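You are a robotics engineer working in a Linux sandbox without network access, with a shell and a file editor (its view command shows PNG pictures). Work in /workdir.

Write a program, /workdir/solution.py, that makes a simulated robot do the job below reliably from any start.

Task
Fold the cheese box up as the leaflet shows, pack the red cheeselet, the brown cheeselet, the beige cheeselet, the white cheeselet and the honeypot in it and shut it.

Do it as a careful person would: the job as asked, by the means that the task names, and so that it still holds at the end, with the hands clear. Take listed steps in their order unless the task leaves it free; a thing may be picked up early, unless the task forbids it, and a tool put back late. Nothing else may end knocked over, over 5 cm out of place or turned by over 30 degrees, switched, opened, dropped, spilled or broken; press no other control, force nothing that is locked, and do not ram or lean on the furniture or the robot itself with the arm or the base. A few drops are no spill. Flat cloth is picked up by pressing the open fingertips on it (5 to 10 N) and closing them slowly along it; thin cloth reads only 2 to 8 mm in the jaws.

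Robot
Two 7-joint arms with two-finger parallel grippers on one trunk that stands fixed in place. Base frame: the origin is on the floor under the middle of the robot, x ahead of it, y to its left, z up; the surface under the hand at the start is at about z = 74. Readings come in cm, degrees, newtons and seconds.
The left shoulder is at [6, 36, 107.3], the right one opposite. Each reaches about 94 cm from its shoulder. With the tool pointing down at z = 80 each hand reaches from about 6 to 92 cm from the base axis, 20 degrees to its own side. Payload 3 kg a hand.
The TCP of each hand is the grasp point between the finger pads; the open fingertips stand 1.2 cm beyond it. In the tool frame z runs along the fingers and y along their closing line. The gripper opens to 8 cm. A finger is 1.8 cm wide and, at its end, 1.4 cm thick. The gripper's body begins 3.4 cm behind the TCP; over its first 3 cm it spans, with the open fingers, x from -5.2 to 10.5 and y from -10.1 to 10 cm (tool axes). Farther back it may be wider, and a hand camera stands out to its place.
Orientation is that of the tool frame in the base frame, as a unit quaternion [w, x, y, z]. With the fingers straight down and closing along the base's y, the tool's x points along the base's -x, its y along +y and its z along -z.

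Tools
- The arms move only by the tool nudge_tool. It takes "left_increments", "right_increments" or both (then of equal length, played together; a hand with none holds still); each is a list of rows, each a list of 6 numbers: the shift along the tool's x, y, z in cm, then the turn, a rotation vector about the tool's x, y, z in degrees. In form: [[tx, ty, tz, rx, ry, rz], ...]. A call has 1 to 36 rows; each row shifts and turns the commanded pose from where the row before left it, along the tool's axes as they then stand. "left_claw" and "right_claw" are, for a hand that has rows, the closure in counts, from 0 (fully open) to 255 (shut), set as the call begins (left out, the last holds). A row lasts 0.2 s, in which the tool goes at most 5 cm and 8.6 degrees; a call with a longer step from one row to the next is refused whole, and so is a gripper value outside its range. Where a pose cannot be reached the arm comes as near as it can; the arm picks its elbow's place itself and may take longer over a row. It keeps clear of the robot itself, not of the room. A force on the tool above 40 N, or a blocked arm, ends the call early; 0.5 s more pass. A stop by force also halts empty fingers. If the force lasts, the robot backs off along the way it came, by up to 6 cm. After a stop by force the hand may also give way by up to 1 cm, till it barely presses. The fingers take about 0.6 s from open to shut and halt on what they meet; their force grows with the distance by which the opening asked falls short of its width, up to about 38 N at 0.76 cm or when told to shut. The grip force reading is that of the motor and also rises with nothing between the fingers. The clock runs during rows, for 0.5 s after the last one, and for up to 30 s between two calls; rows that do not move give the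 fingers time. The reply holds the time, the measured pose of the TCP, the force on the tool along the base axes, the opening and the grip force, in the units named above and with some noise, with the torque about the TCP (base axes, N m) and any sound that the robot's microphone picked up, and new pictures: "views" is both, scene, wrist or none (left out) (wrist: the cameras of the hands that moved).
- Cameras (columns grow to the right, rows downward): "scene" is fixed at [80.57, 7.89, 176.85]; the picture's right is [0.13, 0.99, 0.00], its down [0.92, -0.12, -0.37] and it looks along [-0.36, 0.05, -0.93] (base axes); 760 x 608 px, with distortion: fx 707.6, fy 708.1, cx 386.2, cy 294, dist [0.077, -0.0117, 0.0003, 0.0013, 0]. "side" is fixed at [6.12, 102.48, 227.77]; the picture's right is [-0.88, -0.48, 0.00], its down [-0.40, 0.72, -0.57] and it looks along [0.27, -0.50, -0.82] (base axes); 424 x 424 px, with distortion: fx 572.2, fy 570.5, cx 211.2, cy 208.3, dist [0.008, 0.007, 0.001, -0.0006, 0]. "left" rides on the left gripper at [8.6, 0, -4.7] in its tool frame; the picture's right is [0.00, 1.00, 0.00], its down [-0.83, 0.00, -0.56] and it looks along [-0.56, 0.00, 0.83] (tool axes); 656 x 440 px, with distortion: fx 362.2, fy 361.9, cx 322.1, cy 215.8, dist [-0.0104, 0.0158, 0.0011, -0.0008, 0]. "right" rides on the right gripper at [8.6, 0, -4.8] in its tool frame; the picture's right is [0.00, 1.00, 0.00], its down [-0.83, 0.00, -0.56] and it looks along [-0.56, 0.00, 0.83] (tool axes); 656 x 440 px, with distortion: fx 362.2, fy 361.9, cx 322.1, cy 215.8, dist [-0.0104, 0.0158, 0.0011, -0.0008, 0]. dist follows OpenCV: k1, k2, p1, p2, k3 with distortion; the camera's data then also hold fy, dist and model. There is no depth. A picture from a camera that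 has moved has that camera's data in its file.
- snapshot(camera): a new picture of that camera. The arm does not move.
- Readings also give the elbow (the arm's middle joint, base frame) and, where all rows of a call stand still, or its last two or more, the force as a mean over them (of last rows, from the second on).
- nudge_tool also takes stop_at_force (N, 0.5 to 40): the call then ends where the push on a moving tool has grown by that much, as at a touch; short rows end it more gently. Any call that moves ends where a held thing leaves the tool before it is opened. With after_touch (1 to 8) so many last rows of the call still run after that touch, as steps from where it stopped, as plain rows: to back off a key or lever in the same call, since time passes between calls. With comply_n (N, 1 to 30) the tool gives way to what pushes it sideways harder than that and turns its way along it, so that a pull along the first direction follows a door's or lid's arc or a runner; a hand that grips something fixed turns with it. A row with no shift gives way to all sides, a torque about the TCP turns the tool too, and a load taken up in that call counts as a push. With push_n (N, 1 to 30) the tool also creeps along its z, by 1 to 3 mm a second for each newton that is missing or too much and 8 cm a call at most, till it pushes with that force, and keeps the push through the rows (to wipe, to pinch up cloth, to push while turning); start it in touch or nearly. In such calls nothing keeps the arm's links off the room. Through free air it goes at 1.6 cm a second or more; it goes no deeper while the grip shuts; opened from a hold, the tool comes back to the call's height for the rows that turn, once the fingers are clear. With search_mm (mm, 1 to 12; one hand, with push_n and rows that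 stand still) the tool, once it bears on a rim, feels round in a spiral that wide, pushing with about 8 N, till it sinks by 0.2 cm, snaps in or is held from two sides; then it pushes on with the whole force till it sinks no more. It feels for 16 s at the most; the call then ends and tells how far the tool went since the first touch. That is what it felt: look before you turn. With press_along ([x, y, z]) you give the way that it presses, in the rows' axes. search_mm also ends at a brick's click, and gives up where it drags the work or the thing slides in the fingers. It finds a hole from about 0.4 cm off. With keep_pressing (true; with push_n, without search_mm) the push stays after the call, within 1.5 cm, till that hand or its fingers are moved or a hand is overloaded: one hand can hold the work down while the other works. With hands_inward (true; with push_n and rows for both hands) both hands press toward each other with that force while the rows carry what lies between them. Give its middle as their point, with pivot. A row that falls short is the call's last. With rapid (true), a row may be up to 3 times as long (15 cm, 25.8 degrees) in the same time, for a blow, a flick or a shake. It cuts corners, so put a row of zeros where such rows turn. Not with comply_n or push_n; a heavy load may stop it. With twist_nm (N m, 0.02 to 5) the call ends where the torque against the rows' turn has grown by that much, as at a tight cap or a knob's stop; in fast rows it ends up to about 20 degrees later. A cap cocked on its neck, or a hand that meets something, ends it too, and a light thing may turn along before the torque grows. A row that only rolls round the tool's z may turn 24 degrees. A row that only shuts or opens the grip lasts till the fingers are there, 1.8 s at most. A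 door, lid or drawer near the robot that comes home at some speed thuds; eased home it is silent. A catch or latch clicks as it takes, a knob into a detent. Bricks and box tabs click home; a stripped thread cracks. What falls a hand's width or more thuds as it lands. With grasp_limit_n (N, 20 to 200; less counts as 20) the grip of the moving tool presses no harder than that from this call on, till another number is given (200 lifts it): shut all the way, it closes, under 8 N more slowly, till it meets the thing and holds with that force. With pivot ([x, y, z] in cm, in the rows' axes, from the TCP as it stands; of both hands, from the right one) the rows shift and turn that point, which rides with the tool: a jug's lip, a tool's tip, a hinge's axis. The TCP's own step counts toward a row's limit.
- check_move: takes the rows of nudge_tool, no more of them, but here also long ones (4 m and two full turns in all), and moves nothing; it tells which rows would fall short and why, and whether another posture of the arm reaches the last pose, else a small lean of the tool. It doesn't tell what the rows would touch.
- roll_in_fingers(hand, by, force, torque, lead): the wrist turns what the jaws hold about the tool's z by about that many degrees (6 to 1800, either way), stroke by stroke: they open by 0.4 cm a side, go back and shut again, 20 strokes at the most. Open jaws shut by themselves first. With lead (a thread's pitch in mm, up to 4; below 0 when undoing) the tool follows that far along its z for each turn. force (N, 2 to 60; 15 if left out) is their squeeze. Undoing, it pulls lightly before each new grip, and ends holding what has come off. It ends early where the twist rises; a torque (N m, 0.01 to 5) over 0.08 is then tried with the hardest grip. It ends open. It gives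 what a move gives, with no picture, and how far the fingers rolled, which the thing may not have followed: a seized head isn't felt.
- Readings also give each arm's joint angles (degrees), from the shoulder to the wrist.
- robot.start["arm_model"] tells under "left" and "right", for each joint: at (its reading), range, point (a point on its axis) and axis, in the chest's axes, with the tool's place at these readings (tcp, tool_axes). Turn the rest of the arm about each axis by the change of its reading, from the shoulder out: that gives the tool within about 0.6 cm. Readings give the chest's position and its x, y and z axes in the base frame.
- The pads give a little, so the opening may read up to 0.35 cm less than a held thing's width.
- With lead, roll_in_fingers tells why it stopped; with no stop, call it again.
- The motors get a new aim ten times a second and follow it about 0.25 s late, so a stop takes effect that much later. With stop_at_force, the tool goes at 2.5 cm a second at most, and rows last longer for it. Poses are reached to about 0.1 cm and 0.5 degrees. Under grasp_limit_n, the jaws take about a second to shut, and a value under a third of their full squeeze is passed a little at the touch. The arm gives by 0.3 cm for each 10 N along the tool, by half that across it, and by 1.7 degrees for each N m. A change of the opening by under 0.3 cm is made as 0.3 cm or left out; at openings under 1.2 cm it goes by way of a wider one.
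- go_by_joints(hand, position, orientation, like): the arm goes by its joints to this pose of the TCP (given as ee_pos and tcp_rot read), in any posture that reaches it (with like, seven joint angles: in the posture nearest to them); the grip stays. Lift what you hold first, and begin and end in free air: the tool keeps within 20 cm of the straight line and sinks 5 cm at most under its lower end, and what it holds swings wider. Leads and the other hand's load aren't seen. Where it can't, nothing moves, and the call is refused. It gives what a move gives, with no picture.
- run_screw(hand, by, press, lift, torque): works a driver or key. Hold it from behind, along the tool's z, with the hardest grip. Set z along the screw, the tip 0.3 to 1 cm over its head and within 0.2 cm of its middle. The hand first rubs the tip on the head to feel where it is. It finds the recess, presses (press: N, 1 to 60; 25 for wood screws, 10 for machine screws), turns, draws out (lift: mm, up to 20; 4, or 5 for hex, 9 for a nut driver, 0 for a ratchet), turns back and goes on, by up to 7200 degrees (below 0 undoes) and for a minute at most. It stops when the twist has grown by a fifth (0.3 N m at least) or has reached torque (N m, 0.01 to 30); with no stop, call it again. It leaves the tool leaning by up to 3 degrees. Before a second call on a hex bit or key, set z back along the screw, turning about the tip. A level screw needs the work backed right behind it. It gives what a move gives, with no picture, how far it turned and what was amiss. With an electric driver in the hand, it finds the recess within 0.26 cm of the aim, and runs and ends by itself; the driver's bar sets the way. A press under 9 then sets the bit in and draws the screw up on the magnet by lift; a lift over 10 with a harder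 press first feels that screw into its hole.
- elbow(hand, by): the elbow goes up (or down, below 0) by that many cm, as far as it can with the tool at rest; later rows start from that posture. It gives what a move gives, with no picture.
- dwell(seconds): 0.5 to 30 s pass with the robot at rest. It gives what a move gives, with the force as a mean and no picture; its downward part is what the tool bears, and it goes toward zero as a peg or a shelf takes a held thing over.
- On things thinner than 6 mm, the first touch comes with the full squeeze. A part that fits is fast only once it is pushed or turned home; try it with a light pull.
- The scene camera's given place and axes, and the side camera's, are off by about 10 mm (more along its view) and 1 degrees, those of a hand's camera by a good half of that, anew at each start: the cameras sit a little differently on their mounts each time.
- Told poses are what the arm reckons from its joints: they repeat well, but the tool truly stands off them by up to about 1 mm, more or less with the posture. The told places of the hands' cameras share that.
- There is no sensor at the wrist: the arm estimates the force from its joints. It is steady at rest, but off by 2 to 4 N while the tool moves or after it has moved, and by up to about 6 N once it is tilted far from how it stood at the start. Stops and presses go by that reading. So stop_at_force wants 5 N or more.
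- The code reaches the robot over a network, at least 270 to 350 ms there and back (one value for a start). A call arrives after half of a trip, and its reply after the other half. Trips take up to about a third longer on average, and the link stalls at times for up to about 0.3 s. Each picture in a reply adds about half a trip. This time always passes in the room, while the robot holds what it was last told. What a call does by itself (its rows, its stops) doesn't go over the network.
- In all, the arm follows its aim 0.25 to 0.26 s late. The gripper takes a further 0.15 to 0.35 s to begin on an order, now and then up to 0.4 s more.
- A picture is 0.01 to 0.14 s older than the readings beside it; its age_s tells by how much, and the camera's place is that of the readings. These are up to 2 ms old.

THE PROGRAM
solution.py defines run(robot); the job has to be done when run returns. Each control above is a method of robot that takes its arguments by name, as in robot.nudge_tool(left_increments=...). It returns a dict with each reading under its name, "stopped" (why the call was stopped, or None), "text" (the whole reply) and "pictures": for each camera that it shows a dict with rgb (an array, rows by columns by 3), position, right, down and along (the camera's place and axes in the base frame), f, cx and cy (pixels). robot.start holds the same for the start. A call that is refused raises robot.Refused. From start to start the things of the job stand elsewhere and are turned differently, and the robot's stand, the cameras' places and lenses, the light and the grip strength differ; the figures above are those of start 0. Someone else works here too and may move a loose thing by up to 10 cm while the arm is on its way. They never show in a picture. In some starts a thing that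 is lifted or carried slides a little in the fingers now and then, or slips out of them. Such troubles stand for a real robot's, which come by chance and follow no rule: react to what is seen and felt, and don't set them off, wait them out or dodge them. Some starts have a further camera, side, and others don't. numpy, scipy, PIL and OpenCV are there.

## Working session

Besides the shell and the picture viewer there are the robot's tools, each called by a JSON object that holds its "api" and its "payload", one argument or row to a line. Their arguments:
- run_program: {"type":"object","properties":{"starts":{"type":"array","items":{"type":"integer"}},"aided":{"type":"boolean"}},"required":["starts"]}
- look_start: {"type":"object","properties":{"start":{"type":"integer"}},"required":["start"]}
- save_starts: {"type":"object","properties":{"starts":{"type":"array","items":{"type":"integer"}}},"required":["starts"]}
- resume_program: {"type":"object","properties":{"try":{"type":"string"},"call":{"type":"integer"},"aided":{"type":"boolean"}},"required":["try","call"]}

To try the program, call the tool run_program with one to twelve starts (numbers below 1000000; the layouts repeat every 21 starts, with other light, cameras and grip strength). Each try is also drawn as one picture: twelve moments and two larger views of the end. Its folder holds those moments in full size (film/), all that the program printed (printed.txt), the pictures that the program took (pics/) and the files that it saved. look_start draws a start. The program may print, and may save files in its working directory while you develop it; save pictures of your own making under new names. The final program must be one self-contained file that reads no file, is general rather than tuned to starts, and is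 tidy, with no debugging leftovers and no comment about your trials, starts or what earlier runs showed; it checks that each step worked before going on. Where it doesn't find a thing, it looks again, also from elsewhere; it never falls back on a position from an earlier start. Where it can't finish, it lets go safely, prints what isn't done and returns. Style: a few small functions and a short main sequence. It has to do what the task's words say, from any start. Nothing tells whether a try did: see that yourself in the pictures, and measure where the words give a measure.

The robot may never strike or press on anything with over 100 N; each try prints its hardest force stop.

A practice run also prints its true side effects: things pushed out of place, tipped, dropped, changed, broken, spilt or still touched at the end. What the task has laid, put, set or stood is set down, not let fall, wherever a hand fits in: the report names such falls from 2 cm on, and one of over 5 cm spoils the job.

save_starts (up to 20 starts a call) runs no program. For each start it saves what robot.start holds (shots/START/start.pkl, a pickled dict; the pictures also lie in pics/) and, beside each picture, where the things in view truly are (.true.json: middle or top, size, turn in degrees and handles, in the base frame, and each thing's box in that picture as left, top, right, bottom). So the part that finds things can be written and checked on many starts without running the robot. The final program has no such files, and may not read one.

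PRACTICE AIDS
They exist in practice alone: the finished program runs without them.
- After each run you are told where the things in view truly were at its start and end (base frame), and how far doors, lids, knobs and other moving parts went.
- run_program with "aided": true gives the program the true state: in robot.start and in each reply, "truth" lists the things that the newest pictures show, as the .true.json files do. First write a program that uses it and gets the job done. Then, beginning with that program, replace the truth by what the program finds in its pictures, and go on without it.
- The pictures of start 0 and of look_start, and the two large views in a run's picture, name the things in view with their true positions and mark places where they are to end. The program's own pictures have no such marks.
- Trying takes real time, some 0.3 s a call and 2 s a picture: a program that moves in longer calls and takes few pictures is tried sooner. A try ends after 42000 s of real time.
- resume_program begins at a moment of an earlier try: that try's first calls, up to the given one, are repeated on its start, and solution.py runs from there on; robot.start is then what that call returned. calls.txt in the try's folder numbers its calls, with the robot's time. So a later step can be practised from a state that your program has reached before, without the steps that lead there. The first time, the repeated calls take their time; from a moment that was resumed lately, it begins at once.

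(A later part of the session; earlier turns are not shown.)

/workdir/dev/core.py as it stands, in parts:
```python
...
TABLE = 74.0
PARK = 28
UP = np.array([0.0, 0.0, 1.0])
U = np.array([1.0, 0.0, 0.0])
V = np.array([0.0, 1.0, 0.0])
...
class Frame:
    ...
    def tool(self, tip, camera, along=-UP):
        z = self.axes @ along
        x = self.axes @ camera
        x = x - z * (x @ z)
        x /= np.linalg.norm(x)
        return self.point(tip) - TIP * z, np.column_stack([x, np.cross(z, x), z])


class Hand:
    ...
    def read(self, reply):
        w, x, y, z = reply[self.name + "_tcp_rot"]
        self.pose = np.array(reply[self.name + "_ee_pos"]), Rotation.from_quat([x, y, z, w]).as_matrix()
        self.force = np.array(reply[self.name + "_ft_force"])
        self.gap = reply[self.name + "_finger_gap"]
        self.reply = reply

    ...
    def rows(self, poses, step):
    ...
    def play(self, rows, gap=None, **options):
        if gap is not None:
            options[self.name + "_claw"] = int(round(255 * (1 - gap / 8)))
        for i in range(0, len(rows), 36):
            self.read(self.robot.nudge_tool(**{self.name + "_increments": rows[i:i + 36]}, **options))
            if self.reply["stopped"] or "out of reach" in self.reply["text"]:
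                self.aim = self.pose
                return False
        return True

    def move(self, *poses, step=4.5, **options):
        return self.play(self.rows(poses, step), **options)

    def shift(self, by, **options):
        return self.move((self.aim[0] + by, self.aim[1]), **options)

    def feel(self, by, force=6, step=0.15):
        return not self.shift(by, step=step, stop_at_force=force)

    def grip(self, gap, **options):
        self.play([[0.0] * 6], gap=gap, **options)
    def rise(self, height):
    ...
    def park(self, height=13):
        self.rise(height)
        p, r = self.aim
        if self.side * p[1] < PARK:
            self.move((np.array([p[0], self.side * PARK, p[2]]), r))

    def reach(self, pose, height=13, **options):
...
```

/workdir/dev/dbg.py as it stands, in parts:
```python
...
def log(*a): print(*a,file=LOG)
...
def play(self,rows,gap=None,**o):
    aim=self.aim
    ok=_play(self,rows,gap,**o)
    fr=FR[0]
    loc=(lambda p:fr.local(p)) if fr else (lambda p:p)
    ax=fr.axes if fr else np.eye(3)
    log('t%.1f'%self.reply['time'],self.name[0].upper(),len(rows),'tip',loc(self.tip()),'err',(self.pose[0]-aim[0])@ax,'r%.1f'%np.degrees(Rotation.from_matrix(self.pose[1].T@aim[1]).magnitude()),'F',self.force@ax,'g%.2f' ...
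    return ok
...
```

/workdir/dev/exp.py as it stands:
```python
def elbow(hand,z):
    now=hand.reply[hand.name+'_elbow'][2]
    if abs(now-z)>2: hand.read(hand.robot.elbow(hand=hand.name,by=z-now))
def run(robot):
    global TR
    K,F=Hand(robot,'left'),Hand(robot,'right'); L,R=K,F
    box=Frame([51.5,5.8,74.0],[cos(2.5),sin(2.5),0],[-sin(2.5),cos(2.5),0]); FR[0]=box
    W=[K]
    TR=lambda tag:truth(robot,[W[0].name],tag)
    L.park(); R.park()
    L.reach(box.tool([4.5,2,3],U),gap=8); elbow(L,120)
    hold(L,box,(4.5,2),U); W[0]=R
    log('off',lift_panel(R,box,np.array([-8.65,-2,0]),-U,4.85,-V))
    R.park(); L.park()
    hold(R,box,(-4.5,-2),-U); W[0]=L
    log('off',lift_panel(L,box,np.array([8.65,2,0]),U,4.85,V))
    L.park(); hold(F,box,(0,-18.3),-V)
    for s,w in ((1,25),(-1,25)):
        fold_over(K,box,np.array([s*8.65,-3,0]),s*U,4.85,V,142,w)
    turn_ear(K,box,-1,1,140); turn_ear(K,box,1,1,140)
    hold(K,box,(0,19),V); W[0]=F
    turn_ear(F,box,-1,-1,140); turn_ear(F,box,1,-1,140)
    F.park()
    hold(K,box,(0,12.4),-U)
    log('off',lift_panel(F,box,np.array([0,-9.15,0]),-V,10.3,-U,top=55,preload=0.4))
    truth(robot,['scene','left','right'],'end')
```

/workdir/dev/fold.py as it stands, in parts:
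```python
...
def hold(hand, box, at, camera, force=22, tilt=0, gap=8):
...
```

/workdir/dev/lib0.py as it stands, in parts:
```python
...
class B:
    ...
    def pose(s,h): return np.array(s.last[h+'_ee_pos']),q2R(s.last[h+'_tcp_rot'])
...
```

```bash
cd /workdir && dev/lg | cut -c1-190 | head -60
```

```text
t1.8 R 5 tip [ -5.12 -33.61  26.09] err [-0.04 -0.01  0.03] r0.2 F [ 0.41  0.18 -0.9 ] g8.00 oF [0.61 0.27 0.3 ]   
t8.9 L 31 tip [4.54 1.97 3.08] err [ 0.04 -0.03  0.08] r0.3 F [-0.27  0.71  0.3 ] g8.00 oF [0.  0.  1.2]   
t12.7 L 3 tip [ 4.55  2.08 13.05] err [0.05 0.08 0.05] r0.4 F [-0.13 -0.6   0.8 ] g8.00 oF [-0.4   0.02  0.2 ]   
t14.4 L 4 tip [4.56 2.09 1.  ] err [0.06 0.09 0.  ] r0.2 F [-0.13 -0.6   0.2 ] g8.00 oF [-0.3  -0.09  0.4 ]   
t17.0 L 11 tip [4.54 2.   0.31] err [0.04 0.   0.81] r0.1 F [0.22 0.39 1.9 ] g8.00 oF [-0.3   0.11  0.5 ] STOP row 9 (left hand): the force on the tool changed by as much as w  
t18.7 L 4 tip [4.56 2.01 0.28] err [ 0.01 -0.   -0.03] r0.2 F [-6.68  2.89 22.8 ] g8.00 oF [-0.4   0.02  0.5 ]   
t20.1 L 3 tip [4.56 2.   0.28] err [ 0.14 -0.06 -0.03] r0.3 F [-4.11 -0.22 21.7 ] g8.00 oF [-0.5   0.12  0.5 ]   
t21.6 L 3 tip [4.56 2.   0.28] err [ 0.23 -0.05 -0.03] r0.3 F [-1.97  0.79 24.4 ] g8.00 oF [-0.4   0.02  0.4 ]   
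t25.7 R 22 tip [-16.26 -16.01  13.02] err [ -0.68 -14.01  12.42] r0.4 F [ 0.48 -0.52  0.3 ] g0.00 oF [-1.25 -1.05 21.5 ]   ['right hand out of reach, approached as far as the arm can: row 16
t28.2 R 8 tip [-16.26 -15.98  11.88] err [ 0.    0.03 -0.04] r0.3 F [ 0.08 -0.4  -0.6 ] g0.00 oF [-1.09  0.15 21.3 ]   
t29.3 R 1 tip [-16.21 -16.    12.  ] err [ 0.05  0.01 -0.02] r0.3 F [-0.23 -0.79  0.  ] g0.00 oF [-1.09  0.35 21.2 ]   
t32.4 R 11 tip [-14.64 -16.04  11.93] err [ 0.02 -0.03 -0.09] r0.3 F [-0.11 -0.3   0.2 ] g0.00 oF [-0.89  0.14 20.6 ]   
t33.8 R 3 tip [-14.33 -16.02  11.97] err [-0.17 -0.01  0.  ] r0.3 F [-0.27  0.71 -0.9 ] g0.00 oF [-0.89  0.24 21.2 ]   
t38.6 R 19 tip [-14.33 -16.02  11.98] err [-2.02 -0.01 -3.55] r0.3 F [-0.17  0.71 -0.9 ] g0.00 oF [-0.99  0.24 20.9 ]   
   TRUTH lifted [51.5, 5.8, 74.1] 3.0 0 BW=0.0 FW=-0.0 LBE=0.0 LFE=-0.0 LS=0.0 RBE=0.0 RFE=0.0 RS=0.0 WT=-0.0
t41.2 R 6 tip [-15.53 -16.03  10.58] err [-1.96 -0.02 -3.58] r0.2 F [0.44 0.98 0.1 ] g0.00 oF [-0.79  0.23 20.8 ]   
t42.6 R 3 tip [-16.79 -16.01  11.17] err [-2.02 -0.01 -3.59] r0.3 F [ 0.1 -0.  -0.3] g0.00 oF [-0.69  0.13 21.  ]   
off -0.2400936435171781
t45.0 R 4 tip [-17.41 -33.14  11.09] err [-1.89  0.01 -3.67] r0.2 F [-0.1  0.   0.4] g0.00 oF [-1.39  0.16 21.3 ]   
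t46.3 L 2 tip [4.38 2.12 0.8 ] err [-0.18  0.12 -0.98] r0.5 F [-0.86  0.94 -0.5 ] g8.00 oF [-0.38  0.42 -0.2 ]   
t47.8 L 3 tip [ 4.39  2.17 13.01] err [0.01 0.05 0.01] r0.1 F [ 0.26 -0.81  0.5 ] g8.00 oF [ 0.52  0.48 -0.8 ]   
t50.4 L 5 tip [ 5.26 21.78 13.01] err [ 0.01 -0.21  0.01] r0.0 F [-0.39  0.32 -0.4 ] g8.00 oF [ 1.31  0.14 -1.1 ]   
t55.8 R 22 tip [-6.38 -1.66  0.3 ] err [-1.87  0.34 -0.7 ] r0.4 F [ 0.99 -0.34  2.  ] g8.00 oF [-0.19  0.21  0.8 ] STOP row 22 (right hand): the force on the tool passed its limit at 4  
t57.4 R 11 tip [-6.41 -1.67  0.3 ] err [-0.03 -0.01  1.5 ] r0.0 F [-1.33 -0.74  1.5 ] g7.99 oF [-0.18  0.41  1.5 ] STOP row 3 (right hand): the force on the tool changed by as much as   
t59.0 R 4 tip [-6.36 -1.65  0.27] err [ 0.04  0.02 -0.03] r0.1 F [-6.19 -4.23 20.3 ] g8.00 oF [-0.29  0.31  1.3 ]   
t60.5 R 3 tip [-6.36 -1.65  0.27] err [ 0.16  0.1  -0.03] r0.2 F [-3.62 -2.64 21.3 ] g8.00 oF [-0.29  0.21  1.4 ]   
t62.0 R 3 tip [-6.36 -1.65  0.27] err [ 0.24  0.16 -0.03] r0.3 F [-3.04 -0.87 22.6 ] g8.00 oF [-0.29  0.31  1.5 ]   
t68.2 L 19 tip [15.55  1.72  1.19] err [-0.03 -0.28  0.59] r0.1 F [ 0.36 -0.92 -0.9 ] g0.00 oF [-1.62 -0.43  7.4 ] STOP row 19 (right hand): the force on the tool passed its limit at 4  
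t70.6 L 8 tip [15.52  1.67  1.15] err [-0.03 -0.05  1.06] r0.2 F [ 1.25 -1.16  0.2 ] g0.00 oF [-0.34  1.42  3.6 ]   
t71.7 L 1 tip [15.45  1.75  1.15] err [-0.1   0.02  0.96] r0.1 F [ 1.64 -1.37  0.2 ] g0.00 oF [0.12 0.4  2.4 ]   
t74.8 L 11 tip [15.28  1.69  1.23] err [ 1.33 -0.03  1.04] r0.2 F [ 1.54 -1.37  0.  ] g0.00 oF [-0.04  1.4   3.9 ]   
t76.2 L 3 tip [15.28  1.69  1.23] err [ 1.83 -0.03  1.12] r0.2 F [ 1.55 -1.27  0.  ] g0.00 oF [-0.04  1.3   3.9 ]   
t81.7 L 19 tip [13.4   1.89  4.76] err [1.81 0.16 1.09] r0.1 F [ 0.19 -0.31  0.5 ] g0.00 oF [-0.89  0.24  0.7 ]   
   TRUTH lifted [51.4, 5.9, 74.1] 2.0 0 BW=-0.0 FW=0.0 LBE=0.0 LFE=0.0 LS=0.0 RBE=0.0 RFE=0.0 RS=0.0 WT=-0.0
t84.3 L 6 tip [14.7   1.85  3.32] err [1.85 0.13 1.02] r0.1 F [-0.09  0.2   0.3 ] g0.00 oF [-0.88  0.44  0.6 ]   
t85.8 L 3 tip [15.89  1.93  3.89] err [1.83 0.21 0.99] r0.1 F [-0.9   0.04 -0.1 ] g0.00 oF [-0.88  0.44  0.6 ]   
off 0.39840498598100194
t87.3 L 3 tip [15.9   1.88 14.05] err [1.84 0.16 1.05] r0.1 F [ 1.17 -0.65  0.2 ] g0.00 oF [-0.08  0.4   0.5 ]   
t89.3 L 5 tip [16.8  21.73 14.04] err [1.88 0.17 1.04] r0.3 F [ 0.39 -0.22  2.4 ] g0.00 oF [-2.44 -0.89  1.8 ]   
t91.3 R 2 tip [-6.39 -1.71  1.73] err [-0.03 -0.06 -0.04] r0.0 F [ 0.16 -0.81 -0.1 ] g8.00 oF [ 0.48 -0.42  1.  ]   
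t92.8 R 3 tip [-6.43 -1.68 13.09] err [-0.04  0.03  0.09] r0.0 F [0.21 0.29 0.7 ] g8.00 oF [ 1.19 -0.35  1.1 ]   
t95.2 R 8 tip [ -7.9  -33.46  13.08] err [-0.12  0.03  0.08] r0.2 F [ 0.49 -0.22 -0.2 ] g8.00 oF [1.03 0.56 0.4 ]   
t100.6 R 18 tip [ -0.03 -18.25   1.05] err [-0.03  0.05  0.05] r0.1 F [-0.29  0.21 -0.5 ] g8.00 oF [ 0.03  0.8  -0.4 ]   
t103.1 R 11 tip [  0.   -18.27   0.29] err [0.   0.03 0.79] r0.1 F [ 1.09 -0.15  1.  ] g8.00 oF [ 0.13  0.79 -0.6 ] STOP row 8 (right hand): the force on the tool changed by as much as   
t104.8 R 4 tip [  0.   -18.27   0.27] err [ 0.    0.   -0.02] r0.1 F [-6.07 -3.74 20.8 ] g8.00 oF [ 0.04  0.9  -0.4 ]   
t106.2 R 3 tip [  0.   -18.27   0.27] err [ 0.12  0.07 -0.02] r0.1 F [-3.2  -2.26 21.8 ] g8.00 oF [ 0.04  0.9  -0.6 ]   
t107.7 R 3 tip [  0.   -18.27   0.27] err [ 0.19  0.12 -0.02] r0.2 F [-2.09  0.19 21.  ] g8.00 oF [ 0.03  0.8  -0.5 ]   
t110.6 L 9 tip [17.19 -2.83  1.56] err [1.8  0.17 1.02] r0.1 F [ 0.36 -0.82  0.9 ] g0.00 oF [-2.11 -0.11 21.1 ]   
t116.7 L 26 tip [ 8.94 -2.79  3.63] err [1.77 0.21 1.05] r0.1 F [-0.63 -0.67  0.3 ] g0.00 oF [-1.89  0.28 20.7 ]   
   TRUTH over [51.4, 5.9, 74.2] 2.0 0 BW=-0.0 FW=-0.0 IW=0.0 LFE=0.0 LS=0.0 RBE=0.0 RFE=0.0 RS=0.0 WT=-0.0
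t145.8 L 9 tip [14.34 -2.8   4.26] err [1.76 0.2  1.08] r0.2 F [ 0.5  -0.02  1.2 ] g0.00 oF [-2.08  0.39 21.1 ]   
t147.1 L 2 tip [14.31 -2.81 10.29] err [1.73 0.19 1.11] r0.1 F [ 0.03  0.7  -0.6 ] g0.00 oF [-1.39  0.16 20.1 ]   
   TRUTH rest [51.4, 5.9, 74.2] 2.0 0 BW=-0.0 FW=-0.0 IW=0.0 LFE=0.0 LS=0.0 RBE=0.0 RFE=0.0 RS=0.0 WT=-0.0
t148.6 L 1 tip [14.38 -2.8  14.01] err [1.8  0.2  1.01] r0.1 F [ 0.5  -0.02 -0.4 ] g0.00 oF [-2.72 -0.48 23.3 ]   
t151.4 L 6 tip [15.48 21.68 13.94] err [1.82 0.06 0.94] r0.1 F [ 0.48 -0.52  0.7 ] g0.00 oF [-1.58  0.47 20.1 ]   
t155.6 L 16 tip [-13.73  -2.99   1.65] err [1.66 0.01 1.11] r0.1 F [1.41 0.24 1.  ] g0.00 oF [-0.77  0.63 22.4 ]   
t162.5 L 26 tip [-5.31 -2.76  3.76] err [1.86 0.24 1.18] r0.2 F [-0.09  0.2   0.3 ] g0.00 oF [-0.61 -0.17 22.7 ]   
   TRUTH over [51.5, 5.9, 74.2] 2.0 0 BW=-0.0 FW=-0.0 IW=0.0 LBE=0.0 LFE=0.0 LS=0.0 RFE=-0.0 RS=0.0 WT=-0.0
t191.6 L 9 tip [-10.77  -2.78   4.36] err [1.81 0.22 1.18] r0.1 F [0.82 0.36 0.6 ] g0.00 oF [-0.5   0.02 22.6 ]   
t192.9 L 2 tip [-10.81  -2.78  10.3 ] err [1.77 0.22 1.12] r0.1 F [ 0.7  -2.33  0.6 ] g0.00 oF [-0.11 -0.3  22.  ]   
```

```bash
cd /workdir && dev/lg | sed -n 9,16p | cut -c100-700; sed -n 1,30p runs/025_start15/calls.txt | cut -c1-260
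```

```text
F [-1.25 -1.05 21.5 ]   ['right hand out of reach, approached as far as the arm can: row 16 (row 16: the arm would meet the other arm; short by 0.7 cm and 0.0 degrees)']
1.09  0.15 21.3 ]   
1.09  0.35 21.2 ]   
-0.89  0.14 20.6 ]   
0.89  0.24 21.2 ]   
-0.99  0.24 20.9 ]   
.0 WT=-0.0
9  0.23 20.8 ]   
1 1.8 s nudge_tool
2 8.9 s nudge_tool
3 11.1 s elbow
4 12.7 s nudge_tool
5 14.4 s nudge_tool
6 17.0 s nudge_tool
7 18.7 s nudge_tool
8 20.1 s nudge_tool
9 21.6 s nudge_tool
10 25.7 s nudge_tool
11 28.2 s nudge_tool
12 29.3 s nudge_tool
13 32.4 s nudge_tool
14 33.8 s nudge_tool
15 38.6 s nudge_tool
16 38.9 s snapshot
17 41.2 s nudge_tool
18 42.6 s nudge_tool
19 45.0 s nudge_tool
20 46.3 s nudge_tool
21 47.8 s nudge_tool
22 50.4 s nudge_tool
23 55.8 s nudge_tool
24 57.4 s nudge_tool
25 59.0 s nudge_tool
26 60.5 s nudge_tool
27 62.0 s nudge_tool
28 68.2 s nudge_tool
29 70.6 s nudge_tool
30 71.7 s nudge_tool
```

View /workdir/runs/025_start15/film.png

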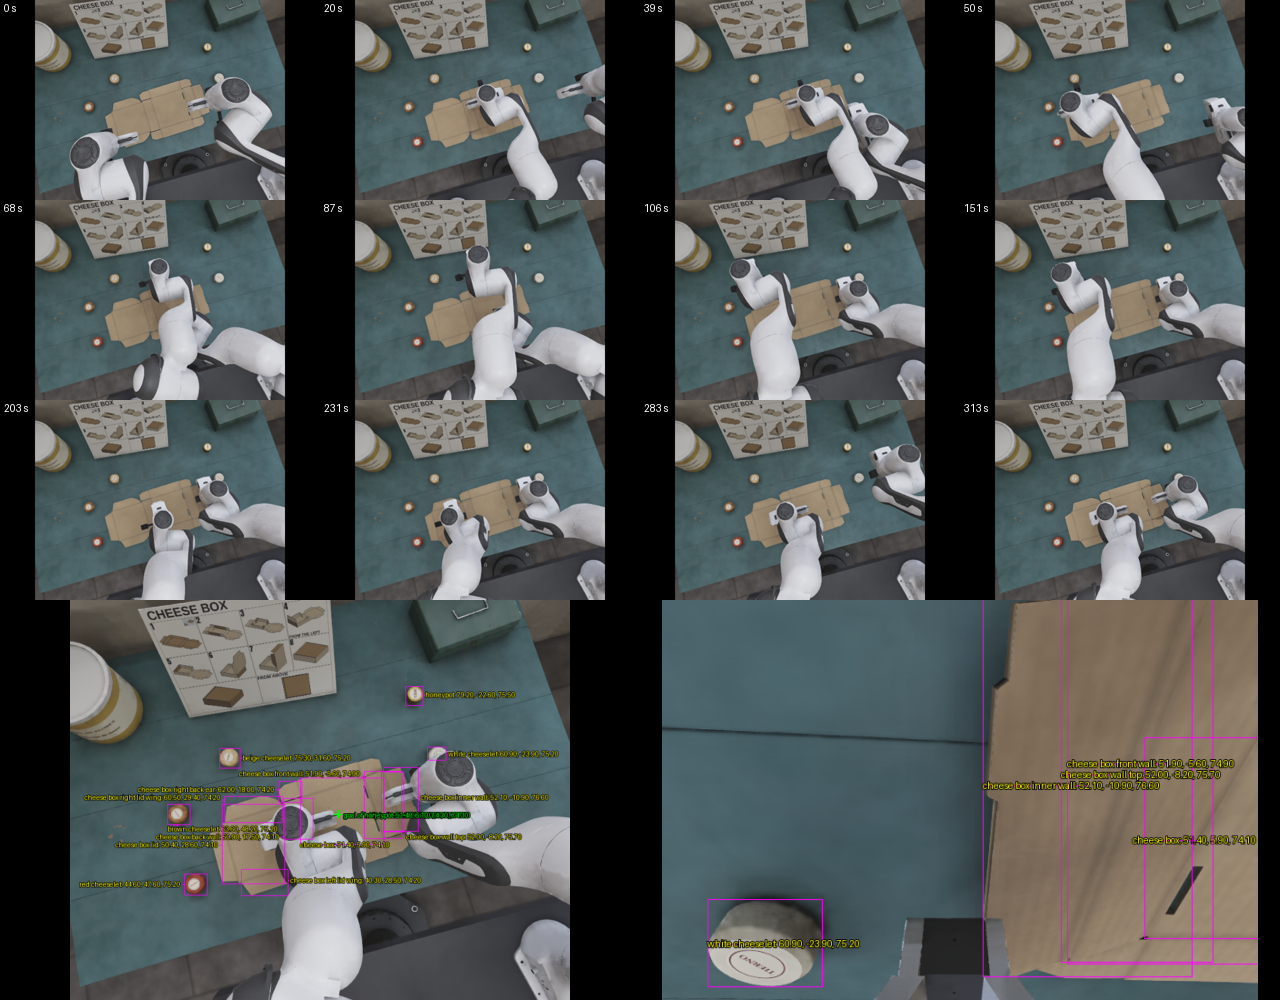

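```bash
cd /workdir && python3 - <<'EOF'
import pickle,json
d=pickle.load(open('shots/15/start.pkl','rb'))
print([k for k in d])
print(json.dumps(d['arm_model'])[:2500])
for s in range(0,20):
    d=pickle.load(open(f'shots/{s}/start.pkl','rb'))
    print(s,d['left_ee_pos'],d['right_ee_pos'],d['left_joint angles'],d['right_joint angles'],d['chest position'] if 'chest position' in d else '')
EOF
```

```text
['stopped', 'text', 'time', 'left_ee_pos', 'left_tcp_rot', 'left_ft_force', 'left_moment', 'left_finger_gap', 'left_grasp_force', 'left_joint angles', 'left_elbow', 'right_ee_pos', 'right_tcp_rot', 'right_ft_force', 'right_moment', 'right_finger_gap', 'right_grasp_force', 'right_joint angles', 'right_elbow', 'chest position', 'chest axes', 'pictures', 'arm_model']
{"left": {"at": [-0.2, -30.59, 5.5, 153.09, 3.29, 57.52, 2.83], "range": [[-164.0, 164.0], [-99.0, 99.0], [-164.0, 164.0], [6.0, 174.0], [-164.0, 164.0], [-33.0, 179.0], [-209.0, 119.0]], "point": [[6.0, 36.0, 0.0], [6.0, 36.0, 0.0], [-10.08, 35.94, 27.2], [-3.01, 35.18, 31.38], [33.72, 32.93, 17.65], [33.72, 32.93, 17.65], [42.49, 32.51, 6.94]], "axis": [[0.0, 0.0, -1.0], [-0.0035, 1.0, 0.0], [0.5089, 0.0018, -0.8608], [0.0791, 0.9957, 0.0488], [-0.8418, 0.0405, 0.5383], [0.0483, 0.9988, 0.0005], [0.0014, -0.0006, 1.0]], "slides": [false, false, false, false, false, false, false], "tcp": [42.48, 32.52, -3.06], "tool_axes": [[-1.0, -0.001, 0.0014], [-0.001, 1.0, 0.0006], [-0.0014, 0.0006, -1.0]]}, "right": {"at": [29.38, -3.43, 4.41, 131.72, 0.35, 51.69, 33.59], "range": [[-164.0, 164.0], [-99.0, 99.0], [-164.0, 164.0], [6.0, 174.0], [-164.0, 164.0], [-33.0, 179.0], [-209.0, 119.0]], "point": [[6.0, -36.0, 0.0], [6.0, -36.0, 0.0], [4.35, -36.93, 31.54], [11.2, -32.35, 32.04], [40.54, -12.81, 14.71], [40.54, -12.81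, 14.71], [47.87, -7.95, 4.01]], "axis": [[0.0, 0.0, 1.0], [-0.4906, 0.8714, 0.0], [-0.0521, -0.0293, 0.9982], [-0.556, 0.8312, -0.0046], [0.6539, 0.434, -0.6198], [-0.5529, 0.8332, 0.0001], [0.0, 0.0002, -1.0]], "slides": [false, false, false, false, false, false, false], "tcp": [47.87, -7.94, -5.99], "tool_axes": [[-1.0, 0.0004, 0.0], [0.0004, 1.0, 0.0002], [0.0, 0.0002, -1.0]]}}
0 [53.49, 45.06, 98.09] [52.48, -8.75, 103.17] [-10.9, -3.9, 0.1, 137.7, 0.0, 46.3, -10.9] [26.3, 0.9, 4.1, 123.5, 0.0, 55.6, 30.4] [0.01, -0.0, 107.29]
1 [34.77, 66.6, 98.9] [60.19, -25.62, 108.0] [-47.8, -15.4, 1.0, 148.7, 0.4, 46.6, -47.1] [5.9, 0.4, 5.0, 116.6, 0.0, 63.0, 10.9] [-0.0, -0.0, 107.29]
2 [49.95, 28.27, 106.48] [53.24, -25.09, 98.48] [3.5, -17.0, 6.1, 137.9, 2.3, 59.0, 7.6] [8.0, -4.0, 4.9, 137.1, 0.5, 46.9, 12.7] [0.03, -0.0, 107.31]
3 [47.45, 37.9, 105.51] [68.12, -2.89, 98.9] [-4.2, -22.0, 1.5, 144.2, 0.7, 57.8, -3.2] [24.5, 31.9, 4.5, 85.3, -2.7, 62.9, 29.5] [-0.01, -0.01, 107.29]
4 [48.66, 37.36, 102.22] [47.92, -7.62, 105.87] [-3.2, -17.3, 1.3, 145.1, 0.5, 52.2, -2.2] [12.7, -6.7, 20.9, 127.7, 2.7, 58.5, 32.1] [0.01, 0.01, 107.29]
5 [53.77, 23.35, 98.87] [48.0, -23.74, 101.38] [7.5, -2.9, 7.3, 135.2, 0.5, 47.8, 14.5] [7.4, -14.9, 8.8, 143.9, 2.8, 50.7, 14.0] [-0.01, 0.01, 107.29]
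6 [51.36, 44.84, 98.09] [65.75, -15.84, 101.22] [-11.6, -7.3, 0.5, 141.5, 0.1, 45.8, -11.1] [13.9, 17.3, 5.2, 104.4, -1.8, 58.4, 19.8] [0.0, 0.01, 107.32]
7 [50.55, 24.04, 100.07] [63.03, -22.1, 102.72] [9.7, -9.5, 5.3, 140.6, 1.2, 48.8, 14.1] [8.9, 9.1, 5.0, 113.6, -0.9, 57.4, 14.3] [-0.0, -0.01, 107.31]
8 [58.17, 34.48, 97.53] [50.16, -17.36, 106.5] [1.9, 2.7, -0.2, 130.4, 0.0, 46.9, 1.6] [17.0, -11.2, 5.6, 132.1, 1.3, 59.0, 21.9] [-0.01, 0.01, 107.29]
9 [50.04, 30.84, 100.19] [61.81, -19.68, 104.53] [2.0, -12.6, 4.7, 143.7, 1.4, 48.8, 5.7] [10.6, 7.1, 5.9, 113.5, -0.8, 59.4, 16.9] [0.01, -0.02, 107.31]
10 [48.86, 36.51, 97.31] [40.48, -6.73, 108.21] [-2.0, -12.1, 1.3, 148.1, 0.4, 43.9, -1.0] [31.3, -17.1, 8.5, 135.3, 2.8, 61.6, 38.1] [-0.01, -0.02, 107.3]
11 [56.9, 22.38, 98.72] [51.52, -23.3, 99.92] [10.1, 2.4, 4.9, 128.8, -0.3, 48.7, 15.2] [9.9, -7.4, 5.7, 138.6, 1.0, 48.8, 14.9] [0.01, 0.01, 107.3]
12 [43.93, 52.33, 99.37] [62.41, 4.79, 105.49] [-23.8, -17.0, 0.5, 149.6, 0.2, 47.5, -23.5] [32.6, 27.5, 4.1, 82.5, -2.0, 70.1, 37.0] [0.0, -0.01, 107.3]
13 [48.09, 27.75, 102.79] [50.35, -20.5, 98.98] [4.4, -17.6, 6.6, 144.3, 2.5, 53.2, 9.2] [13.6, -6.9, 5.6, 139.6, 0.9, 47.3, 18.6] [-0.02, 0.01, 107.3]
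14 [52.26, 43.6, 97.74] [51.78, -9.02, 100.11] [-9.8, -5.9, 0.4, 140.5, 0.1, 45.3, -9.5] [26.2, 2.0, 4.4, 127.1, -0.2, 51.0, 30.7] [0.0, -0.0, 107.3]
15 [42.49, 32.52, 104.24] [47.89, -7.95, 101.31] [-0.2, -30.6, 5.5, 153.1, 3.3, 57.5, 2.8] [29.4, -3.4, 4.4, 131.7, 0.3, 51.7, 33.6] [0.02, -0.01, 107.28]
16 [65.32, 17.13, 107.65] [45.97, -29.67, 103.07] [13.5, 12.7, 4.5, 101.2, -1.1, 66.1, 18.3] [4.2, -22.2, 4.7, 148.1, 2.2, 54.0, 7.3] [-0.01, 0.01, 107.29]
17 [55.43, 25.78, 103.08] [63.42, -21.46, 103.51] [7.5, -4.6, 4.1, 130.3, 0.4, 54.4, 11.4] [9.6, 9.5, 4.9, 111.9, -0.9, 58.7, 14.9] [-0.01, -0.01, 107.29]
18 [56.87, 35.91, 101.07] [60.47, -22.17, 98.27] [0.4, -2.4, -0.4, 130.9, 0.0, 51.6, -0.1] [10.0, 8.2, 4.3, 121.9, -0.8, 49.7, 14.9] [0.01, -0.02, 107.3]
19 [47.9, 36.73, 103.52] [48.33, -4.2, 100.99] [-3.3, -19.8, 2.2, 145.3, 0.9, 54.5, -1.7] [31.9, 1.0, 5.0, 126.9, -0.1, 52.1, 37.0] [0.01, 0.02, 107.28]
```

```bash
cd /workdir
cat > dev/arm.py <<'EOF'
import numpy as np,pickle
from scipy.spatial.transform import Rotation as Ro
from scipy.optimize import least_squares
M=pickle.load(open('/workdir/shots/15/start.pkl','rb'))['arm_model']
CH=np.array([0,0,107.3])
def fk(h,q):
    m=M[h]; R=np.eye(3); t=np.zeros(3); P=[]
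    for i in range(7):
        p=np.array(m['point'][i]); a=np.array(m['axis'][i])
        P.append(R@p+t+CH)
        r=Ro.from_rotvec(a*np.radians(q[i]-m['at'][i])).as_matrix()
        t=t+R@(p-r@p); R=R@r
    return R@np.array(m['tcp'])+t+CH,R@np.array(m['tool_axes']).T,np.array(P)
def swivel(h,P):
    s,e,w=P[0],P[3],P[4]; n=(w-s)/np.linalg.norm(w-s); up=np.array([0,0,1.])-n*n[2]; up/=np.linalg.norm(up)
    out=np.cross(up,n)*(1 if h=='left' else -1)
    return np.degrees(np.arctan2((e-s)@out,(e-s)@up))
def ik(h,p,r,sw,q0):
    def f(q):
        a,b,P=fk(h,q); return np.r_[a-p,np.degrees(Ro.from_matrix(b.T@r).as_rotvec())*.3,(swivel(h,P)-sw)*.3]
    lo,hi=np.array(M[h]['range']).T
    s=least_squares(f,q0,bounds=(lo,hi)); return s.x,s.cost
def down(cam):
    x=np.array(cam,float); z=np.array([0,0,-1.]); return np.column_stack([x,np.cross(z,x),z])
if __name__=='__main__':
    np.set_printoptions(precision=0,suppress=True,linewidth=200)
    for h,s in (('left',1),('right',-1)):
      for sw in (0,20,35,50):
        for p,c in (([50,28*s,92],[-1,0,0]),([50,28*s,92],[0,s,0]),([58,2*s,75.5],[1,0,0]),([68,2*s,75.5],[0,s,0]),([36,2*s,75.5],[0,s,0]),([46,2*s,75.5],[-1,0,0])):
            q0=np.array([0,20,0,120,0,50,-90 if c[1] else (-170 if c[0]>0 else 0)],float)
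            q0[0]=-sw*.8; q0[2]=sw
            q,e=ik(h,np.array(p),down(c),sw,q0); print(h,sw,p,c,q,'%.2f'%e,fk(h,q)[2][3])
      break
EOF
python3 dev/arm.py
```

```text
left 0 [50, 28, 92] [-1, 0, 0] [ 10.  -2.   0. 147.   0.  35.  10.] 0.00 [ 13.  35. 139.]
left 0 [50, 28, 92] [0, 1, 0] [ 10.  -2.   0. 147.   0.  35. -80.] 0.00 [ 13.  35. 139.]
left 0 [58, 2, 75.5] [1, 0, 0] [  33.   42.   -0.  109.    0.   30. -147.] 0.00 [ 29.  21. 125.]
left 0 [68, 2, 75.5] [0, 1, 0] [ 29.  53.  -0.  85.   0.  41. -61.] 0.00 [ 33.  21. 120.]
left 0 [36, 2, 75.5] [0, 1, 0] [ 49.  25.  -0. 143.   0.  11. -41.] 0.00 [ 20.  20. 132.]
left 0 [46, 2, 75.5] [-1, 0, 0] [ 40.  32.  -0. 130.   0.  19.  40.] 0.00 [ 24.  21. 130.]
left 20 [50, 28, 92] [-1, 0, 0] [-87.  20.  95. 145. -31.  41.  33.] 0.00 [ 15.  46. 137.]
left 20 [50, 28, 92] [0, 1, 0] [-87.  20.  95. 145. -31.  41. -57.] 0.00 [ 15.  46. 137.]
left 20 [58, 2, 75.5] [1, 0, 0] [   6.   47.   27.  107.  -35.   35. -124.] 0.00 [ 33.  29. 124.]
left 20 [68, 2, 75.5] [0, 1, 0] [ 10.  57.  24.  84. -28.  45. -46.] 0.00 [ 36.  28. 118.]
left 20 [36, 2, 75.5] [0, 1, 0] [  3.  34.  36. 139. -57.  23.  -0.] 0.00 [ 29.  30. 130.]
left 20 [46, 2, 75.5] [-1, 0, 0] [  3.  38.  32. 127. -46.  27.  72.] 0.00 [ 31.  30. 128.]
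left 35 [50, 28, 92] [-1, 0, 0] [-84.  35.  92. 143. -48.  49.  45.] 0.00 [ 16.  53. 133.]
left 35 [50, 28, 92] [0, 1, 0] [-84.  35.  92. 143. -48.  49. -45.] 0.00 [ 16.  53. 133.]
left 35 [58, 2, 75.5] [1, 0, 0] [  -8.   55.   43.  105.  -54.   44. -115.] 0.00 [ 36.  35. 121.]
left 35 [68, 2, 75.5] [0, 1, 0] [ -2.  63.  39.  82. -46.  51. -38.] 0.00 [ 37.  32. 116.]
left 35 [36, 2, 75.5] [0, 1, 0] [-13.  45.  52. 137. -73.  35.   8.] 0.00 [ 33.  36. 126.]
left 35 [46, 2, 75.5] [-1, 0, 0] [-13.  48.  48. 124. -64.  38.  82.] 0.00 [ 34.  36. 124.]
left 50 [50, 28, 92] [-1, 0, 0] [-83.  49.  92. 142. -61.  60.  52.] 0.00 [ 17.  59. 128.]
left 50 [50, 28, 92] [0, 1, 0] [-83.  49.  92. 142. -61.  60. -38.] 0.00 [ 17.  59. 128.]
left 50 [58, 2, 75.5] [1, 0, 0] [ -18.   65.   56.  104.  -69.   54. -109.] 0.00 [ 37.  39. 116.]
left 50 [68, 2, 75.5] [0, 1, 0] [-10.  71.  53.  81. -62.  59. -33.] 0.00 [ 38.  35. 113.]
left 50 [36, 2, 75.5] [0, 1, 0] [-24.  57.  62. 136. -83.  48.  11.] 0.00 [ 35.  41. 121.]
left 50 [46, 2, 75.5] [-1, 0, 0] [-23.  60.  59. 123. -77.  50.  87.] 0.00 [ 36.  41. 119.]
```

```bash
cd /workdir && python3 - <<'EOF'
s=open('dev/core.py').read()
s=s.replace('''        for i in range(0, len(rows), 36):
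            self.read(self.robot.nudge_tool(**{self.name + "_increments": rows[i:i + 36]}, **options))
            if self.reply["stopped"] or "out of reach" in self.reply["text"]:
                self.aim = self.pose
                return False
        return True
''','''        for i in range(0, len(rows), 36):
            self.read(self.robot.nudge_tool(**{self.name + "_increments": rows[i:i + 36]}, **options))
            if self.reply["stopped"] or "out of reach" in self.reply["text"]:
                self.aim = self.pose
                return False
        if np.linalg.norm(self.pose[0] - self.aim[0]) > 0.5 + 0.03 * np.linalg.norm(self.force):
            self.aim = self.pose
            return False
        return True

    def spread(self, x=52):
        """Take a posture with the elbow swung outward, which leaves the middle free for both hands."""
        self.rise(16)
        self.read(self.robot.go_by_joints(hand=self.name, position=[x, self.side * PARK, TABLE + 16],
                                          orientation=[0, 0, 1, 0], like=ELBOW_OUT))
        self.aim = self.pose
''')
s=s.replace("PARK = 28\n","PARK = 28\nELBOW_OUT = [-55, 42, 72, 135, -52, 50, 45]\n")
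open('dev/core.py','w').write(s)
s=open('dev/dbg.py').read()
s=s.replace("'g%.2f'%self.gap,","'g%.2f'%self.gap,'E',np.array(self.reply[self.name+'_elbow']).round().astype(int),")
open('dev/dbg.py','w').write(s)
s=open('dev/exp.py').read()
s=s[s.index('def run'):]
s=s.replace("    L.park(); R.park()\n    L.reach(box.tool([4.5,2,3],U),gap=8); elbow(L,120)\n","    R.spread(); L.spread(); log('RES',L.reply['left_joint angles'],L.reply['right_joint angles'])\n")
s=s.replace("    L.park(); hold(F,box,(0,-18.3),-V)","    return\n    L.park(); hold(F,box,(0,-18.3),-V)")
open('dev/exp.py','w').write(s)
EOF
cd dev && python3 - <<'EOF'
from arm import *
np.set_printoptions(precision=0,suppress=True,linewidth=200)
for sw in (25,35,45):
  q,e=ik('left',np.array([52,28,90]),down([-1,0,0]),sw,np.array([-55,42,72,135,-52,50,45.])); print(q,e,fk('left',q)[2][3])
EOF
cd .. && dev/mk
```

```text
[-73.  25.  80. 141. -40.  41.  38.] 1.287465475703401e-28 [ 18.  48. 135.]
[-76.  35.  83. 140. -50.  48.  45.] 7.040201558705117e-23 [ 19.  52. 133.]
[-77.  45.  85. 139. -59.  55.  50.] 1.0677826211903607e-27 [ 19.  56. 129.]
```

{"api": "run_program", "payload": {
  "starts": [15],
  "aided": true
}}

```text
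start 15: the program ran to its end; ended at 87 s after 37 calls; force stops 1, the hardest at 40 N; side effects: pw box is still touched; picture: runs/026_start15/film.png
truly, at the start (base frame, cm): cheese box middle [51.5, 5.8, 74.1], turned 3.0 degrees; red cheeselet middle [44.6, 47.6, 75.2], turned 106.0 degrees; cheese box inside top [51.5, 6.0, 74.3], turned 3.0 degrees; brown cheeselet middle [63.6, 48.2, 75.2], turned 24.0 degrees; beige cheeselet middle [75.3, 31.6, 75.2], turned 150.0 degrees; white cheeselet middle [60.9, -23.9, 75.2], turned -144.0 degrees; honeypot middle [79.2, -22.6, 75.5], turned 165.0 degrees; cheese box wall top middle [52.1, -8.6, 74.1], turned to -0.0 degrees (shut 90.0, open 0.0); cheese box front wall middle [52.0, -5.8, 74.1], turned to -0.0 degrees (shut 90.0, open 0.0); cheese box inner wall middle [52.2, -11.3, 74.1], turned to 0.0 degrees (shut 90.0, open 0.0); cheese box left front ear middle [40.9, -6.4, 74.1], turned to -0.0 degrees (shut 90.0, open 0.0); cheese box left lid wing middle [40.4, 28.4, 74.1], turned to 0.0 degrees (shut 90.0, open 0.0); cheese box left side middle [40.4, 5.3, 74.1], turned to 0.0 degrees (shut 90.0, open 0.0); cheese box right front ear middle [63.1, -5.4, 74.1], turned to -0.0 degrees (shut 90.0, open 0.0); cheese box lid middle [50.5, 28.5, 74.1], turned to 0.0 degrees (shut 90.0, open 0.0); cheese box lid flap middle [50.0, 39.1, 74.1], turned to 0.0 degrees (shut 90.0, open 0.0)
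truly, at the end (base frame, cm): cheese box middle [51.6, 5.9, 74.1], turned 3.0 degrees; red cheeselet middle [44.6, 47.6, 75.2], turned 106.0 degrees; cheese box inside top [51.6, 6.1, 74.3], turned 3.0 degrees; brown cheeselet middle [63.6, 48.2, 75.2], turned 24.0 degrees; beige cheeselet middle [75.3, 31.6, 75.2], turned 150.0 degrees; white cheeselet middle [60.9, -23.9, 75.2], turned -144.0 degrees; honeypot middle [79.2, -22.6, 75.5], turned 165.0 degrees; cheese box right side middle [62.5, 6.5, 75.2], turned to 24.0 degrees (shut 90.0, open 0.0); cheese box left side middle [40.7, 5.2, 75.1], turned to 22.0 degrees (shut 90.0, open 0.0); cheese box front wall middle [52.3, -5.7, 74.2], turned to 0.0 degrees (shut 90.0, open 0.0); cheese box right back ear middle [61.8, 18.1, 75.1], turned to 0.0 degrees (shut 90.0, open 0.0); cheese box left front ear middle [41.4, -6.5, 75.1], turned to 0.0 degrees (shut 90.0, open 0.0); cheese box wall top middle [52.5, -8.5, 74.2], turned to -0.0 degrees (shut 90.0, open 0.0); cheese box right front ear middle [63.2, -5.2, 75.1], turned to 0.0 degrees (shut 90.0, open 0.0); cheese box back wall middle [50.9, 17.5, 74.1], turned to 0.0 degrees (shut 90.0, open 0.0); cheese box left back ear middle [40.0, 16.8, 75.1], turned to 0.0 degrees (shut 90.0, open 0.0)
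truly, parts that move: cheese box wall top turns from 90 (shut) to 0 (open) degrees: -0 at the start, -0 to -0 on the way, -0 at the end; cheese box front wall turns from 90 (shut) to 0 (open) degrees: -0 at the start, -0 to -0 on the way, 0 at the end; cheese box inner wall turns from 90 (shut) to 0 (open) degrees: 0 at the start, 0 to 0 on the way, -0 at the end; cheese box left front ear turns from 90 (shut) to 0 (open) degrees: -0 at the start, -0 to -0 on the way, 0 at the end; cheese box left lid wing turns from 90 (shut) to 0 (open) degrees: 0 at the start, 0 to 0 on the way, 0 at the end; cheese box left side turns from 90 (shut) to 0 (open) degrees: 0 at the start, 0 to 47.7 on the way, 22 at the end; cheese box right front ear turns from 90 (shut) to 0 (open) degrees: -0 at the start, -0 to -0 on the way, 0 at the end; cheese box lid turns from 90 (shut) to 0 (open) degrees: 0 at the start, 0 to 0 on the way, -0 at the end
```

```bash
cd /workdir && dev/lg | cut -c1-170 | sed -E 's/ +/ /g' | head -60
```

```text
RES [-75.1, 31.7, 82.4, 140.5, -46.7, 45.4, 42.7] [-75.0, 31.6, 82.2, 140.4, -46.8, 45.4, 42.6]
t8.1 L 1 tip [ 1.45 22.15 14.76] err [-0.02 0. -0.03] r0.1 F [-0.43 1.52 0.1 ] g8.00 E [ 18 51 134] oF [-1.06 -1.45 0.2 ] 
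t15.0 L 30 tip [4.52 2.03 0.92] err [ 0.01 0.03 -0.08] r0.4 F [1.02 0.46 0.4 ] g8.00 E [ 36 47 114] oF [ 0.1 0.1 -0.1] 
t17.4 L 11 tip [4.51 2.11 0.2 ] err [0.01 0.11 0.7 ] r0.3 F [0.23 0.79 1.6 ] g8.00 E [ 36 47 114] oF [0.31 0.19 0. ] STOP row 8 (left hand): the force on the tool chang
t19.1 L 4 tip [4.52 2.09 0.17] err [ 0.01 -0.02 -0.03] r0.2 F [-4.53 6.2 22. ] g7.97 E [ 36 47 114] oF [0.2 0.09 0. ] 
t20.6 L 3 tip [4.52 2.09 0.17] err [ 0.1 -0.14 -0.03] r0.3 F [-2. 2.39 21. ] g7.97 E [ 36 47 114] oF [0.2 0.09 0. ] 
t22.1 L 3 tip [4.53 2.09 0.17] err [ 0.14 -0.19 -0.03] r0.4 F [ 0.07 -0.8 22. ] g7.97 E [ 36 47 114] oF [0.3 0.09 0. ] 
t27.9 R 21 tip [-15.74 -1.94 0.73] err [-0.15 0.05 0.13] r0.3 F [-0.23 -0.79 -0.7 ] g0.00 E [ 30 -28 128] oF [ 0.13 0.79 22.2 ] 
t30.1 R 8 tip [-15.73 -1.97 -0.02] err [-0.14 0.02 0.48] r0.3 F [ 0.51 0.28 -0.1 ] g0.00 E [ 30 -28 128] oF [ 0.27 1.49 22.7 ] STOP row 7 (right hand): the force on
t31.1 R 1 tip [-15.68 -2.02 0.1 ] err [ 0.05 -0.04 0.02] r0.0 F [0.01 0.3 0.6 ] g0.00 E [ 30 -28 128] oF [ 0.64 0.87 21.7 ] 
t33.6 R 11 tip [-14.87 -2.03 0.13] err [-0.74 -0.06 0.05] r0.0 F [-0.1 0. 0. ] g0.00 E [ 31 -28 127] oF [ 0.07 1.5 22.7 ] STOP row 8 (right hand): the force on t
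t35.1 R 3 tip [-14.79 -1.98 0.07] err [-0.42 0.06 0.09] r0.4 F [-12.98 -1.54 6.6 ] g0.00 E [ 31 -28 127] oF [ 1.15 1.15 21.7 ] 
RES CLEARANCE 1.3 right [-12.51 -2.03 4.79]
t39.9 R 19 tip [-12.94 -2.03 3.61] err [-0.42 0.01 0.07] r0.5 F [-13.08 -3.93 6.8 ] g0.00 E [ 30 -30 129] oF [ 4.6 -0. 20.9] 
 TRUTH lifted [51.7, 5.8, 74.1] 3.0 0 BW=0.0 FW=0.0 LBE=0.0 LFE=0.0 LS=47.7 RBE=0.0 RFE=0.0 RS=0.0 WT=-0.0
RES CLEARANCE 1.5 right [-13.77 -2.03 3.42]
t42.4 R 6 tip [-14.07 -1.99 2.13] err [-0.29 0.05 -0.04] r0.3 F [-8.89 -1.91 4.2 ] g0.00 E [ 30 -29 128] oF [ 4.4 -0.09 21.3 ] 
t43.9 R 3 tip [-14.9 -2.01 2.72] err [ 0.08 0.02 -0.05] r0.0 F [-0.13 -0.6 -0.2 ] g0.00 E [ 29 -29 129] oF [ 4.3 -0.09 21.4 ] 
off -0.011886368969640237
t45.6 R 3 tip [-14.92 -1.96 12.87] err [ 0.05 0.07 -0.13] r0.3 F [-1.29 0.16 0. ] g0.00 E [ 23 -32 135] oF [ 1.1 -0.05 1.3 ] STOP row 3 (left hand): the force on 
t48.0 R 7 tip [-16.34 -33.06 12.67] err [-0.06 0.05 -0.2 ] r0.4 F [ 0.11 0.2 -0.3 ] g0.00 E [ 9 -54 135] oF [0.81 0.16 0.8 ] 
t49.2 L 2 tip [4.74 2.1 1.67] err [0.21 0.01 0. ] r0.3 F [0.22 0.49 0.9 ] g8.00 E [ 36 47 115] oF [-0.2 0.11 -0.3 ] 
t50.8 L 3 tip [ 4.73 2.16 13. ] err [-0.01 0.06 0. ] r0.1 F [ 0.89 -0.34 0. ] g8.00 E [ 33 48 120] oF [ 0.53 0.58 -0.7 ] 
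t52.6 L 5 tip [ 5.63 22.06 13. ] err [0.02 0.08 0. ] r0.3 F [ 1.23 -1.66 0. ] g8.00 E [ 23 60 122] oF [-0.21 -0.19 -0.9 ] 
t53.7 R 1 tip [-16.32 -33.04 12.84] err [-0.04 0.08 -0.16] r0.1 F [-0.31 -0.29 0.1 ] g0.00 E [ 8 -54 135] oF [ 1.46 -0.86 1. ] 
t59.0 R 22 tip [-4.54 -1.86 0.91] err [-0.04 0.14 -0.09] r0.4 F [ 0.5 -0.12 0.3 ] g8.00 E [ 33 -29 125] oF [-0.38 0.42 0.6 ] 
t61.5 R 11 tip [-4.51 -1.92 0.29] err [-0.01 0.08 0.79] r0.2 F [-0.65 -1.17 -0.5 ] g8.00 E [ 33 -29 125] oF [-0.39 0.22 0.8 ] STOP row 8 (right hand): the force on t
t63.2 R 4 tip [-4.49 -1.91 0.26] err [ 0.01 0.01 -0.03] r0.3 F [-6.95 -7.9 23.6 ] g8.00 E [ 33 -29 125] oF [-0.39 0.32 0.7 ] 
t64.7 R 3 tip [-4.49 -1.91 0.26] err [ 0.15 0.17 -0.03] r0.4 F [-2.43 -3. 21.9 ] g8.00 E [ 33 -29 125] oF [-0.49 0.22 0.7 ] 
t66.1 R 3 tip [-4.49 -1.9 0.26] err [ 0.2 0.23 -0.03] r0.5 F [-1.74 -0.92 23.2 ] g8.00 E [ 33 -29 125] oF [-0.2 0.11 0.7 ] 
t71.0 L 19 tip [15.54 1.97 0.6 ] err [-0.04 -0.04 0. ] r0.1 F [1.42 0.34 0.5 ] g0.00 E [ 38 41 114] oF [-1.1 -0.05 20.8 ] 
t73.4 L 8 tip [15.53 2.08 -0.08] err [-0.05 0.07 0.42] r0.2 F [ 0.19 -0.31 0.6 ] g0.00 E [ 38 41 113] oF [-1.21 -0.25 21.3 ] STOP row 8 (left hand): the force on the
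t74.4 L 1 tip [15.56 2.05 -0.04] err [ 0.04 -0.03 -0.06] r0.0 F [0.31 0.19 0.4 ] g0.00 E [ 38 41 113] oF [-1.22 -0.35 21.2 ] 
t76.6 L 11 tip [15.04 2.08 0.01] err [ 1.12 0. -0.01] r0.1 F [ 2.58 -0.41 -0.1 ] g0.00 E [ 38 41 114] oF [-1.31 -0.24 21.2 ] STOP row 6 (left hand): the force on th
t78.1 L 3 tip [14.9 2.18 0.04] err [0.34 0.11 0.12] r0.4 F [10.8 -0.17 2. ] g0.00 E [ 37 41 114] oF [-3.25 -1.06 21.9 ] 
t82.8 L 19 tip [13.06 2.2 3.75] err [0.36 0.13 0.27] r0.4 F [9.69 1.88 4.2 ] g0.00 E [ 37 43 117] oF [-4.06 -1.32 21.7 ] 
 TRUTH lifted [51.6, 5.9, 74.1] 3.0 0 BW=0.0 FW=0.0 LBE=0.0 LFE=0.0 LS=22.0 RBE=0.0 RFE=0.0 RS=50.5 WT=-0.0
t85.5 L 6 tip [14.26 2.22 2.3 ] err [0.31 0.14 0.19] r0.2 F [7.12 2.59 4.4 ] g0.00 E [ 37 42 116] oF [-4.17 -1.42 21.8 ] 
t87.0 L 3 tip [15.1 2.03 2.7 ] err [-0.05 -0.04 -0.01] r0.1 F [-0.01 -0.3 0.3 ] g0.00 E [ 37 42 115] oF [-4.07 -1.62 22.1 ] 
off 0.16493811182656248
```

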